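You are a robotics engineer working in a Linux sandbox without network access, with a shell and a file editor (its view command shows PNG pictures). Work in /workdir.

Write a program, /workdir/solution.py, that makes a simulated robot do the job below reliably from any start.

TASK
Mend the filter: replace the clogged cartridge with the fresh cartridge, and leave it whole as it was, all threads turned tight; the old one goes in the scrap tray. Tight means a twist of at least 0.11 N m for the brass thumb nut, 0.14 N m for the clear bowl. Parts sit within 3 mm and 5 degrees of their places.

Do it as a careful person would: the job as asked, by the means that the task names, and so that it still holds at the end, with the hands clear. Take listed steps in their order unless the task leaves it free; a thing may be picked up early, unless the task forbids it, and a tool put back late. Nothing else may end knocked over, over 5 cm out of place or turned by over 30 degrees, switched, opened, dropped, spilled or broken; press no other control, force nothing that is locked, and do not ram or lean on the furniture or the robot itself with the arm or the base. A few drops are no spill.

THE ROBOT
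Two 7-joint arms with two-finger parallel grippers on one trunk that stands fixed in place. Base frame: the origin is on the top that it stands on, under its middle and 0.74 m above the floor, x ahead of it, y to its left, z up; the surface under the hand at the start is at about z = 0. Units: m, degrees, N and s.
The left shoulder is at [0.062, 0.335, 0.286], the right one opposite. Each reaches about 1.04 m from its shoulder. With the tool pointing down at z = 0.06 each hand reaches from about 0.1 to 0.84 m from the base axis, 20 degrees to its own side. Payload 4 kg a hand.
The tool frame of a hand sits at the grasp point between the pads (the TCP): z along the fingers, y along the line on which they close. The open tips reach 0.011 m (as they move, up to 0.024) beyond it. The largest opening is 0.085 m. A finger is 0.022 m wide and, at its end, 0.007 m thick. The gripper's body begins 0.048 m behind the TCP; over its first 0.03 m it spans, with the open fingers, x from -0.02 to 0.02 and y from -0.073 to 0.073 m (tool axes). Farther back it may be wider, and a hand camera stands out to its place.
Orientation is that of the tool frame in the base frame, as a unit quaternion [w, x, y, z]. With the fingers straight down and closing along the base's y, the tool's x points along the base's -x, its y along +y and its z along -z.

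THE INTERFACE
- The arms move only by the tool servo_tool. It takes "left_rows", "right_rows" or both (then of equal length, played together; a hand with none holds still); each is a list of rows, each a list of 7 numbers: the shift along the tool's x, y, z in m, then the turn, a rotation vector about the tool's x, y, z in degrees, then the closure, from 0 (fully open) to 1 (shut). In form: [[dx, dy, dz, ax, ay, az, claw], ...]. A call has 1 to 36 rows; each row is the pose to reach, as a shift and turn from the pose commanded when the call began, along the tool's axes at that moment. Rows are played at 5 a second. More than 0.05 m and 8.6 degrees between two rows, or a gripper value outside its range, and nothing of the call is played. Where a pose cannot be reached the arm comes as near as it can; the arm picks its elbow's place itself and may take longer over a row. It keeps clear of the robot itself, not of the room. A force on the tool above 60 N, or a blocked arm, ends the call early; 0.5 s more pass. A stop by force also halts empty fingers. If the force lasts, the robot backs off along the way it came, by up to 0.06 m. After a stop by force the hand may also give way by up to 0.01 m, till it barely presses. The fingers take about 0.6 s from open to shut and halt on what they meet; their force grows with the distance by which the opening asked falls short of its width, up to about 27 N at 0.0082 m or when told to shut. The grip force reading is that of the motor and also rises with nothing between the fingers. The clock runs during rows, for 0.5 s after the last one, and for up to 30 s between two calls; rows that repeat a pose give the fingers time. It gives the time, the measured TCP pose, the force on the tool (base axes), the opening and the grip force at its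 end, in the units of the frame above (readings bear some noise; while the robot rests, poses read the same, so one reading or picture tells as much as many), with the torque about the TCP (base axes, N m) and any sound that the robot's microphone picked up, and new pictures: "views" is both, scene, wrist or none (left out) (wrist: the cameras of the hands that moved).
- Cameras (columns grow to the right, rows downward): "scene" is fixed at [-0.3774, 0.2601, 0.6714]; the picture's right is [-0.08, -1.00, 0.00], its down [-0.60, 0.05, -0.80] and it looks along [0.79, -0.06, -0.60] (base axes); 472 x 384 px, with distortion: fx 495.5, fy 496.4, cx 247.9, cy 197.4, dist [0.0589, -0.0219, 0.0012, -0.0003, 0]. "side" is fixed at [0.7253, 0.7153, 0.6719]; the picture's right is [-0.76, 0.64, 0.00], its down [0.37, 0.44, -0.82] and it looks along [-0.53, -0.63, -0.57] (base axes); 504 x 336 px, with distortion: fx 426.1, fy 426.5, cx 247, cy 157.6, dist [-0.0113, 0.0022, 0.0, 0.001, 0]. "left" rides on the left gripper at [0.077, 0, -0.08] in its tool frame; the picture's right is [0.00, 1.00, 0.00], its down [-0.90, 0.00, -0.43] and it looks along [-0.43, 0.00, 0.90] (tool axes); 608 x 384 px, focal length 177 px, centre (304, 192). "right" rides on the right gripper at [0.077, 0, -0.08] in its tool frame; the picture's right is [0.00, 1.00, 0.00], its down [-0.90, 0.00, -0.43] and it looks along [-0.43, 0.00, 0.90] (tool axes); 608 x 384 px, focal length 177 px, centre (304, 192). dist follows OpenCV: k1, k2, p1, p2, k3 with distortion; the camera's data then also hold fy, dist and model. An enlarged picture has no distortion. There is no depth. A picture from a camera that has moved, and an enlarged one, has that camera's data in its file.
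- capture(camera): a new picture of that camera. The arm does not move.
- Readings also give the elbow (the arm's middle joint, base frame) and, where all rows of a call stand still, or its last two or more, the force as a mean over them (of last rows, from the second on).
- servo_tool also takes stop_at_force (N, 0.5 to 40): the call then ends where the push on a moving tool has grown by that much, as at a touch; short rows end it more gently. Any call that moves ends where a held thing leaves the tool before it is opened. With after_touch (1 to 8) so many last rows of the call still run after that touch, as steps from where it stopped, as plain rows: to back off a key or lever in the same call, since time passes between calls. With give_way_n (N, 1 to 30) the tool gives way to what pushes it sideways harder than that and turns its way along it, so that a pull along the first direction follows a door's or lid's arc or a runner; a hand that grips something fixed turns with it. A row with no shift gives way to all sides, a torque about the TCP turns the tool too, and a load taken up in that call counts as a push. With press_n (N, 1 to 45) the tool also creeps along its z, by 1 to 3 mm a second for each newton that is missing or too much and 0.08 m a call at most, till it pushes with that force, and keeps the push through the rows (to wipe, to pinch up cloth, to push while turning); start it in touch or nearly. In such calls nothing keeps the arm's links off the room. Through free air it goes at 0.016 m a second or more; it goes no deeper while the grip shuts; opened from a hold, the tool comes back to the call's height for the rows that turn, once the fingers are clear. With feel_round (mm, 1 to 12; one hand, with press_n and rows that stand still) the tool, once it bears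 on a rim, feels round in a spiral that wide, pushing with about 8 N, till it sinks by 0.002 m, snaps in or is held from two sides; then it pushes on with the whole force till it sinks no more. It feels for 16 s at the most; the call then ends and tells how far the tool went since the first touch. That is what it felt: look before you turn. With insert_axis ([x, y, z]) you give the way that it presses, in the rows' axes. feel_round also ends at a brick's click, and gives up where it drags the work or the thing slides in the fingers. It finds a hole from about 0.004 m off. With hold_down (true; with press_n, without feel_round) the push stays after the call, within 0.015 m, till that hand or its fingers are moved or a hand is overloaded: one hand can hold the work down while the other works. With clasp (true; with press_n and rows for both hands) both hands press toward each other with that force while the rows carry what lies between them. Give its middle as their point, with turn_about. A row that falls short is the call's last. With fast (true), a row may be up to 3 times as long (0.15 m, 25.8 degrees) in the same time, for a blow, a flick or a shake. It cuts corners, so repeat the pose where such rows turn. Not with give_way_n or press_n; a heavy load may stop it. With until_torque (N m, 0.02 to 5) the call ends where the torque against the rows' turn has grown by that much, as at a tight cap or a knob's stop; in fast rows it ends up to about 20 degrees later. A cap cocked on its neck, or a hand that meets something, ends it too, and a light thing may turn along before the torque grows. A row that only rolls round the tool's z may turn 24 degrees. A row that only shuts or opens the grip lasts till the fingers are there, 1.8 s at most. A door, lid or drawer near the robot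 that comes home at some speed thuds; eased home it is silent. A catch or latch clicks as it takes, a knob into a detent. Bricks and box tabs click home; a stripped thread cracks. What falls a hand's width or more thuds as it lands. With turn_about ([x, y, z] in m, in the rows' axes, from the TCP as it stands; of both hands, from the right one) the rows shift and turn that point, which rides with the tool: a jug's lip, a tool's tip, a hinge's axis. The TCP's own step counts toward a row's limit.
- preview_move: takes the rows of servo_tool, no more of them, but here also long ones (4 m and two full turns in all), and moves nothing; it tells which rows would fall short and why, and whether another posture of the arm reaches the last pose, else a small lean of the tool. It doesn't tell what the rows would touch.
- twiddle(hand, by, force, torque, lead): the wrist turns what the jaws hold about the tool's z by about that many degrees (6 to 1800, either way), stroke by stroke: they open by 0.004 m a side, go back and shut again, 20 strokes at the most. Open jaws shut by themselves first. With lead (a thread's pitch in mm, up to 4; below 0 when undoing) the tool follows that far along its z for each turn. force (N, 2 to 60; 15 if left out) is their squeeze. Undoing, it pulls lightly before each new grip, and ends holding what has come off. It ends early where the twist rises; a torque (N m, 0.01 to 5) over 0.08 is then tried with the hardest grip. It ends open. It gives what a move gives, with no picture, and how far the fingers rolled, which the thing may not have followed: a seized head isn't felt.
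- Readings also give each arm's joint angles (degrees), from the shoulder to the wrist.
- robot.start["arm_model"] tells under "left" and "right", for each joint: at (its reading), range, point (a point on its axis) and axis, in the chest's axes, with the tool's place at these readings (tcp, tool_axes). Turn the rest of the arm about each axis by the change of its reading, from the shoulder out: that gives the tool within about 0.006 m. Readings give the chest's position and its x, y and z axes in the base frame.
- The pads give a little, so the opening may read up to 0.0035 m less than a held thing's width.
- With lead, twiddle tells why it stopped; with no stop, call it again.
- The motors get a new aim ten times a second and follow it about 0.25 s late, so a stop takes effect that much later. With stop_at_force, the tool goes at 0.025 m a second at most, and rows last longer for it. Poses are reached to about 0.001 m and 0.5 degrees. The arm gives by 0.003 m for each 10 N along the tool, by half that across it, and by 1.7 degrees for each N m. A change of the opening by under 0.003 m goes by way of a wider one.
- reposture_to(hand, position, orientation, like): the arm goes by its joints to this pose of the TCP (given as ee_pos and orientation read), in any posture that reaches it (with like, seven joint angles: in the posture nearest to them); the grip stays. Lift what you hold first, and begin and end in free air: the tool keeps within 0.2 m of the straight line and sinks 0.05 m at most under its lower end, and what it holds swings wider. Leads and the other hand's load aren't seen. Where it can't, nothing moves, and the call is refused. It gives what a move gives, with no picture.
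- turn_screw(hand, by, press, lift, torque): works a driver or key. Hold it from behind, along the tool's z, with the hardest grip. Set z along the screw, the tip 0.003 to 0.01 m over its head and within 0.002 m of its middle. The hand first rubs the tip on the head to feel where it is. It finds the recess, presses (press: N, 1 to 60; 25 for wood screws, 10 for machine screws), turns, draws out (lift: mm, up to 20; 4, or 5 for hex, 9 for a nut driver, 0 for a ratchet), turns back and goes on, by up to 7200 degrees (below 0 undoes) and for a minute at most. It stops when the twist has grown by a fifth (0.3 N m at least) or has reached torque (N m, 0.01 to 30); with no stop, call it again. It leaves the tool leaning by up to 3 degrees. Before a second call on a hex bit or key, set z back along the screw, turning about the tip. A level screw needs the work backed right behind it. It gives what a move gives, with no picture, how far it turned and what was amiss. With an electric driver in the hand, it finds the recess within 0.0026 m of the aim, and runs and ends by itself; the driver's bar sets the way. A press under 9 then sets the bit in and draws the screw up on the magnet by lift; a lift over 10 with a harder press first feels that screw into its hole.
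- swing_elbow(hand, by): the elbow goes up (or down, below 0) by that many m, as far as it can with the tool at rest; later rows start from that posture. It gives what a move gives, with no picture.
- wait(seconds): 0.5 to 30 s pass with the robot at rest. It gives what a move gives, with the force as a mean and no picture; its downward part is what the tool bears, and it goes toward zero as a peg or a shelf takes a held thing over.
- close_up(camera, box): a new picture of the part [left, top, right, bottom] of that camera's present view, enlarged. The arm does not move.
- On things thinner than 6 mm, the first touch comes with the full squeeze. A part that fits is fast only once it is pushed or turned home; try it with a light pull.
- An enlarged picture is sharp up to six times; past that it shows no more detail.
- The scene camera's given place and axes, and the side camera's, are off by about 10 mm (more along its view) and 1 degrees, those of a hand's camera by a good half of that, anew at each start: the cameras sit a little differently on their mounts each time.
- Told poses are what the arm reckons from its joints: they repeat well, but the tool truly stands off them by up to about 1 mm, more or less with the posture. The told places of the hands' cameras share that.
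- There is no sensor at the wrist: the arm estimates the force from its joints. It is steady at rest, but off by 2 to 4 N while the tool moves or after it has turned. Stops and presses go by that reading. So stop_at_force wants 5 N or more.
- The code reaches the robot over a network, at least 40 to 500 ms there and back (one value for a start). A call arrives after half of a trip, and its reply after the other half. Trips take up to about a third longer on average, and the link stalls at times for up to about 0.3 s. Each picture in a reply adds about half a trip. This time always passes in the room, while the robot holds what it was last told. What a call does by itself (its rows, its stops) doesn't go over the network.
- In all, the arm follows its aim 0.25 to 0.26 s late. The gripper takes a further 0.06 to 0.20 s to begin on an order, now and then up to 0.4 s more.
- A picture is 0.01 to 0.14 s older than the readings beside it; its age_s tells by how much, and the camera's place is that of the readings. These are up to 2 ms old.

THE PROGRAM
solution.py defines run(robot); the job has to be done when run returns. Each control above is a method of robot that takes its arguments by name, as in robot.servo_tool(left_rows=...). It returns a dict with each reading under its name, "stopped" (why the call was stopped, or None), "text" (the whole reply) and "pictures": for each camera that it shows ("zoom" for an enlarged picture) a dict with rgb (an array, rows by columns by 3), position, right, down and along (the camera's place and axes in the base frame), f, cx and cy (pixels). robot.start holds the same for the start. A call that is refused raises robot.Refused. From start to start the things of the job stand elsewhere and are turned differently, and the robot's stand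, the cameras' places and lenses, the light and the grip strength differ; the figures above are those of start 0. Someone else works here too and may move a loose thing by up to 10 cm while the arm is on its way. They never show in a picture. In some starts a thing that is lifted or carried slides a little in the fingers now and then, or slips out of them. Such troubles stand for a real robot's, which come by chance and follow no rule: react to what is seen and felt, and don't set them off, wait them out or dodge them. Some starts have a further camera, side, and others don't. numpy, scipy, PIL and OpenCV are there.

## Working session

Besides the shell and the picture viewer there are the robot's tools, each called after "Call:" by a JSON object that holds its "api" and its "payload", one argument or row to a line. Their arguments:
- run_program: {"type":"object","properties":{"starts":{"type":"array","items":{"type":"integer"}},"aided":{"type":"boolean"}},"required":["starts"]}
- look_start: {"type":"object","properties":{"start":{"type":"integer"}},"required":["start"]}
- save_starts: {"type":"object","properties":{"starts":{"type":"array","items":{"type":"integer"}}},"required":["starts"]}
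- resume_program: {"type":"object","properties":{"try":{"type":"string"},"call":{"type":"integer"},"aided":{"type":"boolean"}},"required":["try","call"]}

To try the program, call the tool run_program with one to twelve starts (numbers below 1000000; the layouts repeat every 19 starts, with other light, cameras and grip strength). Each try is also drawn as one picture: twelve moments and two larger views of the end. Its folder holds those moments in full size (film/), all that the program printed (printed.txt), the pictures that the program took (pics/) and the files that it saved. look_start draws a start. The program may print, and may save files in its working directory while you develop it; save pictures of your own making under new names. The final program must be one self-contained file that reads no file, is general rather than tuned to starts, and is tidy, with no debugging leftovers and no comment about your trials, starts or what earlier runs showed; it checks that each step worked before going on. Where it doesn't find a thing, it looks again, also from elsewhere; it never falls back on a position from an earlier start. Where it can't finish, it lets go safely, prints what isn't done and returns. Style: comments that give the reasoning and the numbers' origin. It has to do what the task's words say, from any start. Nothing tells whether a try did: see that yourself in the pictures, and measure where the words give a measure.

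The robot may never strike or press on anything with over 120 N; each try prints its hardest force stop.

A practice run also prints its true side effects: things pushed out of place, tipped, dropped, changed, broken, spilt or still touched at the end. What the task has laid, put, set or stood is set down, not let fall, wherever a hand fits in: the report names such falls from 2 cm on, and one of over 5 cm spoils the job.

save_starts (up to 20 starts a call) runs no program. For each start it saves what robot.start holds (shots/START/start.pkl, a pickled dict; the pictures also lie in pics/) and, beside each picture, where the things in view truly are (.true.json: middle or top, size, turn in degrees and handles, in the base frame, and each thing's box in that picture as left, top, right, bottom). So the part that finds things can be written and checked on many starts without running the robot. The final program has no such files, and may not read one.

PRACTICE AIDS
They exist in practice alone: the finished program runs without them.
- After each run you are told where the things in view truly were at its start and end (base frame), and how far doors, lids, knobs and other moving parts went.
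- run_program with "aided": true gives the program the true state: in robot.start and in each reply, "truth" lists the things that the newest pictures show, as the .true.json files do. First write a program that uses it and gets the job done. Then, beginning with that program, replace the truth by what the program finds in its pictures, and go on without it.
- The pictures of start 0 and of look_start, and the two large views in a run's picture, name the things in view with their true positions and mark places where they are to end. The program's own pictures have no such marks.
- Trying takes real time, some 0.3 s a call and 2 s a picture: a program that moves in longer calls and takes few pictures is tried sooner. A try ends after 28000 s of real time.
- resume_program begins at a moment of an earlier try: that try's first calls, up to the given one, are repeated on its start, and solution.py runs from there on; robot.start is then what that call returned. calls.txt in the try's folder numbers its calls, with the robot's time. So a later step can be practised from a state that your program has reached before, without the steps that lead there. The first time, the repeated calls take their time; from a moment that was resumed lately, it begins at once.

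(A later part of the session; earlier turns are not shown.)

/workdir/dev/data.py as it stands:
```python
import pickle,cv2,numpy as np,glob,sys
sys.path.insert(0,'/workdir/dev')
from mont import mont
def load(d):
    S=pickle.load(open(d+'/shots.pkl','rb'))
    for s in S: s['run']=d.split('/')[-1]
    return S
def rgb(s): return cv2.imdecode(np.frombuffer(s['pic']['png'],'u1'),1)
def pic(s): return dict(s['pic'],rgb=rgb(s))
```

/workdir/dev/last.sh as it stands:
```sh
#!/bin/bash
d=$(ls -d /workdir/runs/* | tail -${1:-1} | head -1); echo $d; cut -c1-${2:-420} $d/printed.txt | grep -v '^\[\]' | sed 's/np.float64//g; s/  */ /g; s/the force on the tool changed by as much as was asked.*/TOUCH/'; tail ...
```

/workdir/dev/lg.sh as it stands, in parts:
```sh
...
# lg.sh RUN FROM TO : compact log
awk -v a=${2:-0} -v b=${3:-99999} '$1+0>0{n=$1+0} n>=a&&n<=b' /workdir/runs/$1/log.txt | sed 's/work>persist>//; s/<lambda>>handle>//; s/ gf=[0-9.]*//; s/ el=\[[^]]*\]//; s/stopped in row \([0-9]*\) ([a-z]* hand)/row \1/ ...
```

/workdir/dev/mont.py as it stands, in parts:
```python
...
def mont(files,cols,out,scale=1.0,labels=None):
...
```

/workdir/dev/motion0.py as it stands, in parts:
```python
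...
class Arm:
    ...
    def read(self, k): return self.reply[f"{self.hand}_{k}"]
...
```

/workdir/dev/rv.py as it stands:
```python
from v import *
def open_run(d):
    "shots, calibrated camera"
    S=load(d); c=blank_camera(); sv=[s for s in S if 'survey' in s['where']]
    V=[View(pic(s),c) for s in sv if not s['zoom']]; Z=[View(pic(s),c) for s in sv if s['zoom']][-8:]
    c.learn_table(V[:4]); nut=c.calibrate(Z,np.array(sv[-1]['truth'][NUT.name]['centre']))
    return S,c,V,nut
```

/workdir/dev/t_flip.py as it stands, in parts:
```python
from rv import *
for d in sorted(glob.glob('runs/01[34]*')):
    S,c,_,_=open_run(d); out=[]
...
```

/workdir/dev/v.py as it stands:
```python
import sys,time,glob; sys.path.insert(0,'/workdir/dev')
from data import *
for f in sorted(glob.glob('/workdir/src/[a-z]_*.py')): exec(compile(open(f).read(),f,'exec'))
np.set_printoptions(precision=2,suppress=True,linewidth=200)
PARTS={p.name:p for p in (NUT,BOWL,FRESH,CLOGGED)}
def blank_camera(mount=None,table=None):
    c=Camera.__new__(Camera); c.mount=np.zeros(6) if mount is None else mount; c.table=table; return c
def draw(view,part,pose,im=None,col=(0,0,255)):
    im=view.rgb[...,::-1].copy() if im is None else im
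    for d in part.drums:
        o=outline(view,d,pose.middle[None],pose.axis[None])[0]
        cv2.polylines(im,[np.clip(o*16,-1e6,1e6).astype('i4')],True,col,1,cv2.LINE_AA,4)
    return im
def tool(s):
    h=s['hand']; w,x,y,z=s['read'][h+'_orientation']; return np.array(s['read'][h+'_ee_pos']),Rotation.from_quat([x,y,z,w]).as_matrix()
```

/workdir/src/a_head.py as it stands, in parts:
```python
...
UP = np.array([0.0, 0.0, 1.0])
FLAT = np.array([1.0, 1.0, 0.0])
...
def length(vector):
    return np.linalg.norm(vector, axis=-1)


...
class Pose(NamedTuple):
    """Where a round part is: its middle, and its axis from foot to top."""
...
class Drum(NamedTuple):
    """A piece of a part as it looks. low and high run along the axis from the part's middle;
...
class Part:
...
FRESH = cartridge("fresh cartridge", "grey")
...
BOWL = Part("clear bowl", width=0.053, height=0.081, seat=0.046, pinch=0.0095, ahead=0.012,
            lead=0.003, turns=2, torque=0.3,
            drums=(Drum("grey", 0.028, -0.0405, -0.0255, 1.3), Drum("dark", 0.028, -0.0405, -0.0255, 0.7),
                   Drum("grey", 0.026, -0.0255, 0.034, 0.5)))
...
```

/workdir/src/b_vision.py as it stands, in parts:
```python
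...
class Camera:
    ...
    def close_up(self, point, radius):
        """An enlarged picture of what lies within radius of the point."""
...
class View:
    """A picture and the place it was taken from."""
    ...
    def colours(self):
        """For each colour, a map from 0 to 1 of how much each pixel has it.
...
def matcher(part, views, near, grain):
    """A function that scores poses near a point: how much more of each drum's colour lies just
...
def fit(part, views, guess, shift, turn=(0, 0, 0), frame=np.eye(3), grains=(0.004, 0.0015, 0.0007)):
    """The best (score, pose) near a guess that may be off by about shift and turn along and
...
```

```bash
cd /workdir; n=$(grep -n -m1 'not quite' runs/014_start17/log.txt | cut -d: -f1); sed -n "$((n-8)),$((n+36))p" runs/014_start17/log.txt | sed 's/work>persist>//; s/<lambda>>handle>//; s/ gf=.*//; s/, / /g' | grep -v -E 'preview|open_to' | cut -c1-200
```

```text
230 pick_up>travel>move 6  t=439.6 p=[0.2104 -0.2649 0.1413] hd=-80 tilt=0.2 F=[1.5 -1.3 0.9] o=0.044
232 pick_up>confirm>close_up close_up  
   FIT confirm clear bowl 0.35 at [ 0.2106 -0.2672  0.0405] ax [0. 0. 1.] moved [ 0.7 -2.3  0. ] ERR [ 0.6 -3.2 -0.5] tilt 0
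233 pick_up>creep>move 7 {'stop_at_force': 10} t=442.9 p=[0.211 -0.2672 0.1105] hd=-80 tilt=0.2 F=[-1.1 -0.8 0.0] o=0.071
234 pick_up>confirm>close_up close_up  
   FIT confirm clear bowl 0.34 at [ 0.2098 -0.2638  0.0405] ax [0. 0. 1.] moved [-0.9  3.5  0. ] ERR [-0.2  0.2 -0.5] tilt 0
## screw the clear bowl tight: it is not quite where it was
236 pick_up>travel>move 2  t=444.5 p=[0.2104 -0.2635 0.1424] hd=-80 tilt=0.2 F=[-1.5 -0.8 1.4] o=0.071
238 pick_up>confirm>close_up close_up  
   FIT confirm clear bowl 0.34 at [ 0.2096 -0.262   0.0405] ax [0. 0. 1.] moved [-0.2  1.7  0. ] ERR [-0.4  2.  -0.5] tilt 0
239 pick_up>creep>move 7 {'stop_at_force': 10} t=447.5 p=[0.2098 -0.262 0.111] hd=-80 tilt=0.2 F=[2.3 0.3 1.1] o=0.071
240 pick_up>confirm>close_up close_up  
   FIT confirm clear bowl 0.33 at [ 0.2103 -0.2657  0.0405] ax [0. 0. 1.] moved [ 0.7 -3.7  0. ] ERR [ 0.3 -1.7 -0.5] tilt 0
## screw the clear bowl tight: it is not quite where it was
242 pick_up>travel>move 1  t=448.9 p=[0.2092 -0.2663 0.1427] hd=-80 tilt=0.2 F=[1.0 0.5 1.1] o=0.071
244 pick_up>confirm>close_up close_up  
   FIT confirm clear bowl 0.34 at [ 0.2108 -0.2663  0.0405] ax [0. 0. 1.] moved [ 0.5 -0.5  0. ] ERR [ 0.8 -2.3 -0.5] tilt 0
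245 pick_up>creep>move 7 {'stop_at_force': 10} t=451.8 p=[0.211 -0.2666 0.1108] hd=-80 tilt=0.5 F=[-0.9 -2.3 -0.4] o=0.071
246 pick_up>confirm>close_up close_up  
   FIT confirm clear bowl 0.34 at [ 0.2096 -0.2635  0.0405] ax [0. 0. 1.] moved [-1.2  2.8  0. ] ERR [-0.4  0.5 -0.5] tilt 0
## screw the clear bowl tight: it is not quite where it was
248 pick_up>travel>move 1  t=453.2 p=[0.2098 -0.2617 0.1421] hd=-80 tilt=0.4 F=[-2.5 -0.3 -0.9] o=0.071
250 pick_up>confirm>close_up close_up  
   FIT confirm clear bowl 0.33 at [ 0.2104 -0.2668  0.0405] ax [0. 0. 1.] moved [ 0.7 -3.3  0. ] ERR [ 0.4 -2.8 -0.5] tilt 0
251 pick_up>creep>move 7 {'stop_at_force': 10} t=456.2 p=[0.2106 -0.2675 0.1115] hd=-80 tilt=0.3 F=[-0.2 -0.4 -0.9] o=0.071
252 pick_up>confirm>close_up close_up  
   FIT confirm clear bowl 0.33 at [ 0.2098 -0.2643  0.0405] ax [0. 0. 1.] moved [-0.6  2.5  0. ] ERR [-0.2 -0.3 -0.5] tilt 0
253 pick_up>creep>move 10 {'stop_at_force': 10} t=459.0 p=[0.2098 -0.2637 0.061] hd=-80 tilt=0.1 F=[3.9 -1.4 0.8] o=0.071
254 pick_up>settle>move 1  t=459.8 p=[0.209 -0.2643 0.0622] hd=-80 tilt=0.3 F=[3.8 -1.7 0.2] o=0.071
255 pick_up>settle>move 1  t=460.5 p=[0.2102 -0.2649 0.0623] hd=-80 tilt=0.6 F=[1.5 -0.1 0.1] o=0.071
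256 pick_up>settle>move 1  t=461.3 p=[0.2096 -0.2636 0.0618] hd=-80 tilt=0.3 F=[2.0 1.3 0.4] o=0.071
258 screw_on>lower_onto_filter>travel>move 18  t=467.3 p=[0.2093 -0.1519 0.1737] hd=12 tilt=0.3 F=[3.5 -0.8 -0.2] o=0.0536
259 screw_on>lower_onto_filter>travel>move 8  t=469.4 p=[0.2049 -0.0907 0.1847] hd=64 tilt=0.3 F=[1.5 -1.2 -1.0] o=0.0536
260 screw_on>lower_onto_filter>check_hold>close_up close_up  
   FIT check_hold clear bowl 0.53 at [ 0.2053 -0.0892  0.1663] ax [0.01 0.02 1.  ] moved [0.2 1.  3.3] ERR [0.3 0.8 3.3] tilt 0
   FIT check_hold clear bowl 0.55 at [ 0.2058 -0.0882  0.1638] ax [0.04 0.08 1.  ] moved [0.7 2.  0.8] ERR [0.8 1.8 0.8] tilt 0
```

```bash
cd /workdir; cat > dev/mkcache.py <<'E'
from rv import *
import os
f='dev/cams.pkl'; cams=pickle.load(open(f,'rb'))
for pat in sys.argv[1:]:
    for d in sorted(glob.glob(f'runs/{pat}_*')):
        if d not in cams: S,c,_,_=open_run(d); cams[d]=c.mount,c.table
pickle.dump(cams,open(f,'wb'))
E
python3 dev/mkcache.py 013 014
cat > dev/t_b.py <<'E'
from v import *
cams=pickle.load(open('dev/cams.pkl','rb')); ims=[];lab=[]
for d in ['runs/014_start17','runs/014_start10','runs/013_start0']:
    S=load(d); c=blank_camera(*cams[d])
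    C=[s for s in S if 'confirm' in s['where']][-2:]
    H=[s for s in S if 'check_home' in s['where']][:1]
    for s,P in zip(C[1:]+H,(BOWL,FRESH)):
        v=View(pic(s),c); p=Pose(np.array(s['truth'][P.name]['centre']),UP)
        ims+= [v.rgb[...,::-1].copy(),draw(v,P,p,cv2.cvtColor(np.uint8(255*v.colours['grey' if P is BOWL else 'blue']),cv2.COLOR_GRAY2BGR))]; lab+=[d[-7:],'']
        print(v.rgb.shape,[(dr.colour,round(float(matcher(Part('',0,0,0,0,0,(dr._replace(weight=1),)),[v],p.middle,.0007)(*p)[0]),2)) for dr in P.drums])
mont([cv2.resize(i,(360,360)) for i in ims],4,'pics/m.png',1,lab)
E
python3 dev/t_b.py
```

```text
(384, 608, 3) [('grey', 0.22), ('dark', -0.0), ('grey', 0.11)]
(384, 608, 3) [('blue', 0.72), ('blue', 0.04), ('thing', 0.22), ('grey', -0.07)]
(384, 608, 3) [('grey', 0.26), ('dark', 0.01), ('grey', 0.18)]
(384, 608, 3) [('blue', 0.49), ('blue', 0.04), ('thing', 0.17), ('grey', -0.07)]
(384, 608, 3) [('grey', 0.21), ('dark', 0.12), ('grey', 0.16)]
(384, 608, 3) [('blue', 0.81), ('blue', 0.1), ('thing', 0.24), ('grey', -0.13)]
```

View /workdir/pics/m.png

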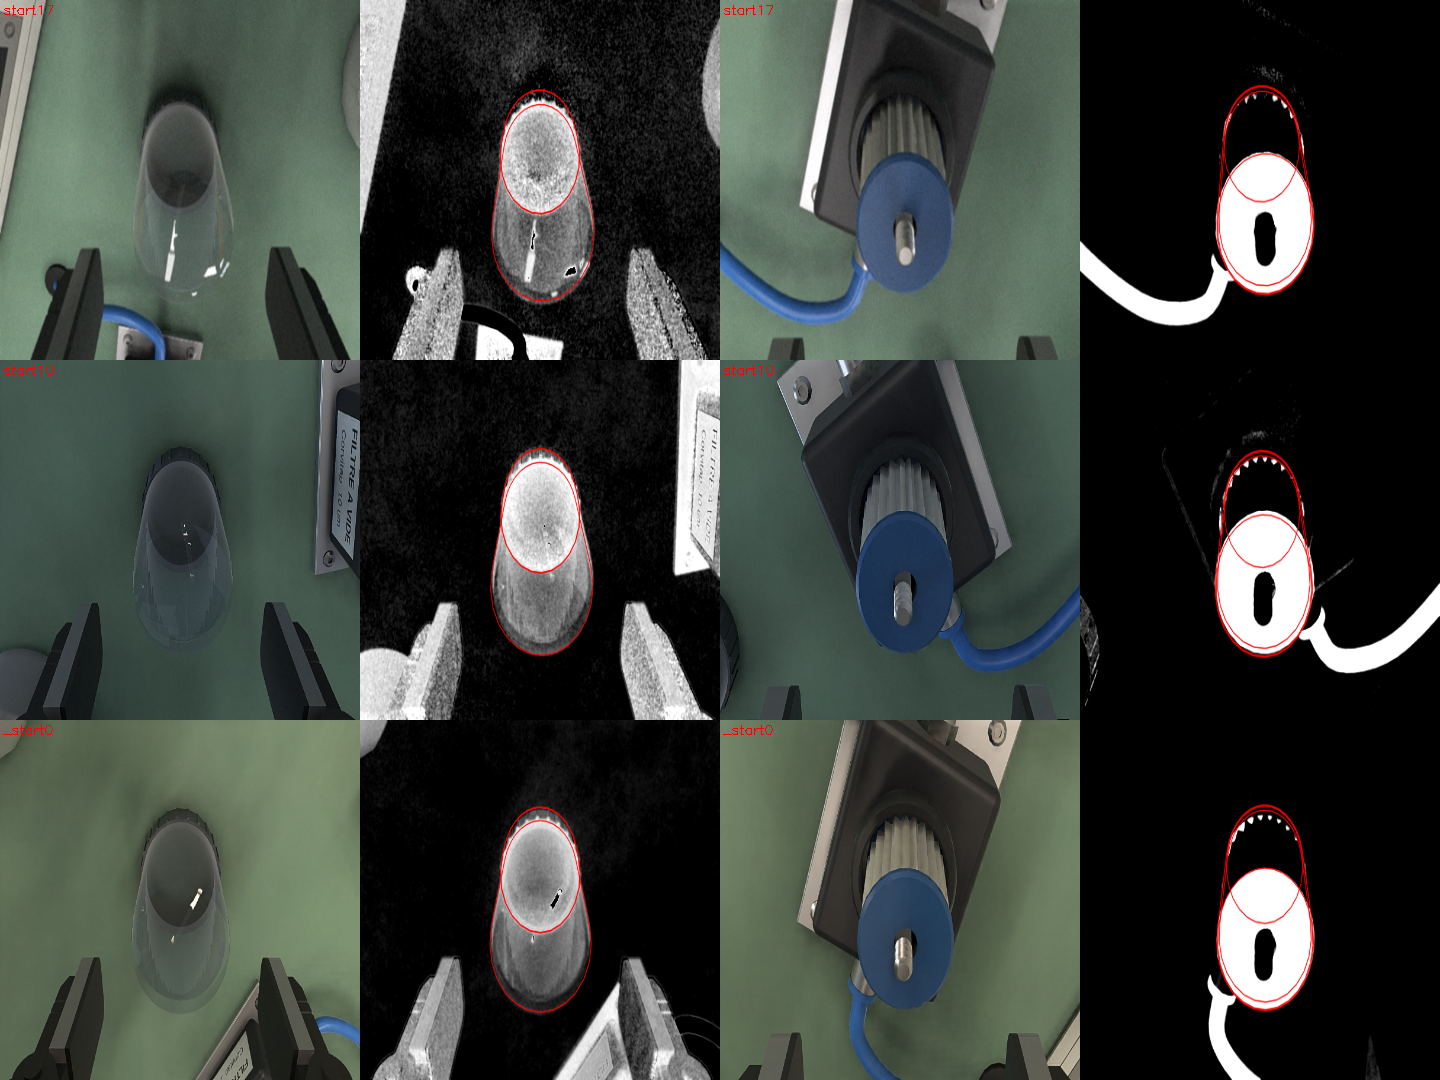

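```bash
cd /workdir; grep -c feel_round runs/01[34]_*/log.txt | tr '\n' ' '; cat > dev/t_b.py <<'E'
from v import *
import re
cams=pickle.load(open('dev/cams.pkl','rb')); D=[]
for d in sorted(glob.glob('runs/01[34]*')):
    S=load(d); c=blank_camera(*cams[d]); L=open(d+'/log.txt').read(); k=0
    for s in S:
        m=re.search(r'\n%d \S+(confirm)>close_up.*\n   FIT \S+ clear bowl (\S+)'%s['n'],L)
        if m and float(m[2])>.2 and k<3: k+=1; D.append((View(pic(s),c),Pose(np.array(s['truth'][BOWL.name]['centre'])*FLAT+UP*.0405,UP)))
print(len(D))
def sc(dr,g=.0007): return np.mean([matcher(Part('',0,0,0,0,0,(dr,)),[v],p.middle,g)(*p)[0] for v,p in D[::3]])
for col in('grey','dark'):
  for z in (-.030,-.028,-.026,-.024): print(col,z,[round(sc(Drum(col,r,z-.001,z,1)),2) for r in (.023,.024,.025,.026,.027,.028,.029)])
for hi in (.026,.03,.034,.038): print('glass',hi,[round(sc(Drum('grey',r,-.0255,hi,1)),2) for r in (.024,.025,.026,.027)])
import dataclasses
for name,drums in dict(old=BOWL.drums,
   a=(Drum("grey", 0.0275, -0.029, -0.026, 1.0),Drum("grey", 0.028, -0.0405, -0.026, .5), Drum("dark", 0.028, -0.0405, -0.026, 0.5),Drum("grey", 0.026, -0.0255, 0.032, 0.5)),
   b=(Drum("grey", 0.0275, -0.029, -0.026, 0.8),Drum("grey", 0.028, -0.0405, -0.026, .6), Drum("dark", 0.028, -0.0405, -0.026, 0.5),Drum("grey", 0.0262, -0.026, 0.033, 0.8))).items():
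    P=dataclasses.replace(BOWL,drums=drums); R=[fit(P,[v],Pose(p.middle+[.002,-.002,0],UP),(.005,.005,0)) for v,p in D]
    e=np.array([length(r[1].middle-p.middle) for r,(v,p) in zip(R,D)])*1000; s=np.array([r[0] for r in R]); print(name,'score',s.min(),np.median(s),'err',np.median(e),np.sort(e)[-4:])
E
python3 dev/t_b.py | sed 's/np.float64//g'
```

```text
runs/013_start0/log.txt:0 runs/013_start2/log.txt:0 runs/014_start1/log.txt:0 runs/014_start10/log.txt:0 runs/014_start11/log.txt:0 runs/014_start14/log.txt:0 runs/014_start17/log.txt:0 runs/014_start3/log.txt:0 runs/014_start4/log.txt:0 runs/014_start5/log.txt:0 runs/014_start6/log.txt:0 runs/014_start7/log.txt:0 runs/014_start8/log.txt:0 runs/014_start9/log.txt:0 36
grey -0.03 [(-0.04), (-0.03), (0.01), (0.09), (0.15), (0.17), (0.16)]
grey -0.028 [(-0.05), (-0.05), (-0.02), (0.07), (0.18), (0.23), (0.19)]
grey -0.026 [(-0.06), (-0.06), (-0.04), (0.05), (0.2), (0.29), (0.22)]
grey -0.024 [(-0.07), (-0.07), (-0.03), (0.04), (0.21), (0.33), (0.23)]
dark -0.03 [(0.02), (-0.01), (-0.05), (-0.03), (-0.01), (0.02), (0.07)]
dark -0.028 [(0.03), (0.02), (0.01), (-0.03), (-0.05), (-0.01), (0.06)]
dark -0.026 [(0.05), (0.09), (0.05), (-0.07), (-0.09), (-0.02), (0.05)]
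dark -0.024 [(0.09), (0.13), (0.03), (-0.09), (-0.1), (-0.03), (0.03)]
glass 0.026 [(-0.01), (0.02), (0.13), (0.23)]
glass 0.03 [(0.03), (0.03), (0.12), (0.2)]
glass 0.034 [(-0.01), (0.01), (0.14), (0.2)]
glass 0.038 [(0.02), (0.05), (0.11), (0.16)]
old score 0.33770540816966094 0.4532838317581067 err 0.8480816586113291 [2.14 2.73 2.78 3.3 ]
a score 0.388858356704461 0.4888087373062674 err 0.7690575970854779 [1.83 1.92 2.47 2.66]
b score 0.4247045069910097 0.5198665469752157 err 0.6888813562763432 [1.47 1.59 1.63 1.68]
```

```bash
cd /workdir; python3 - <<'E'
s=open('dev/t_b.py').read()
i=s.index("for col in('grey','dark')"); j=s.index('import dataclasses')
s=s[:i]+'''for z in (-.024,-.023,-.022,-.021,-.020): print('grey',z,[round(sc(Drum('grey',r,z-.001,z,1)),2) for r in (.027,.0275,.028,.0285,.029)])
for z in (-.024,-.023,-.022,-.021,-.020): print('dark',z,[round(sc(Drum('dark',r,z-.001,z,1)),2) for r in (.023,.024,.025)])
for r in (.028,.029,.030): print('ring',r,[round(sc(Drum(col,r,-.0405,-.023,1)),2) for col in ('grey','dark')])
for hi in (.018,.022,.026,.03): print('glass',hi,[round(sc(Drum('grey',r,-.023,hi,1)),2) for r in (.0265,.027,.0275,.028)])
'''+s[j:]
s=s.replace('old=BOWL.drums,','''c=(Drum("grey", 0.028, -0.024, -0.023, 0.7),Drum("dark", 0.024, -0.024, -0.023, 0.4),Drum("grey", 0.029, -0.0405, -0.023, .5), Drum("dark", 0.029, -0.0405, -0.023, 0.4),Drum("grey", 0.027, -0.023, 0.03, 0.7)),
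 d=(Drum("grey", 0.028, -0.024, -0.023, 0.8),Drum("grey", 0.029, -0.0405, -0.023, .5), Drum("dark", 0.029, -0.0405, -0.023, 0.5),Drum("grey", 0.027, -0.023, 0.03, 0.8)),''')
open('dev/t_b.py','w').write(s)
E
python3 dev/t_b.py | sed 's/np.float64//g'
```

```text
36
grey -0.024 [(0.21), (0.3), (0.33), (0.3), (0.23)]
grey -0.023 [(0.21), (0.3), (0.33), (0.3), (0.23)]
grey -0.022 [(0.2), (0.28), (0.32), (0.29), (0.23)]
grey -0.021 [(0.18), (0.25), (0.29), (0.28), (0.23)]
grey -0.02 [(0.15), (0.22), (0.27), (0.27), (0.23)]
dark -0.024 [(0.09), (0.13), (0.03)]
dark -0.023 [(0.12), (0.12), (0.02)]
dark -0.022 [(0.13), (0.11), (0.02)]
dark -0.021 [(0.13), (0.09), (0.02)]
dark -0.02 [(0.11), (0.07), (0.03)]
ring 0.028 [(0.23), (0.09)]
ring 0.029 [(0.15), (0.08)]
ring 0.03 [(0.06), (0.05)]
glass 0.018 [(0.11), (0.16), (0.2), (0.21)]
glass 0.022 [(0.12), (0.17), (0.21), (0.21)]
glass 0.026 [(0.16), (0.2), (0.21), (0.2)]
glass 0.03 [(0.14), (0.16), (0.18), (0.18)]
c score 0.5075248429155059 0.5605031846984265 err 0.9457170207772405 [1.39 1.47 1.73 1.96]
d score 0.5090899373651981 0.5667534941388561 err 0.9413667745245289 [1.62 1.62 1.68 1.97]
a score 0.388858356704461 0.4888087373062674 err 0.7690575970854779 [1.83 1.92 2.47 2.66]
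b score 0.4247045069910097 0.5198665469752157 err 0.6888813562763432 [1.47 1.59 1.63 1.68]
```

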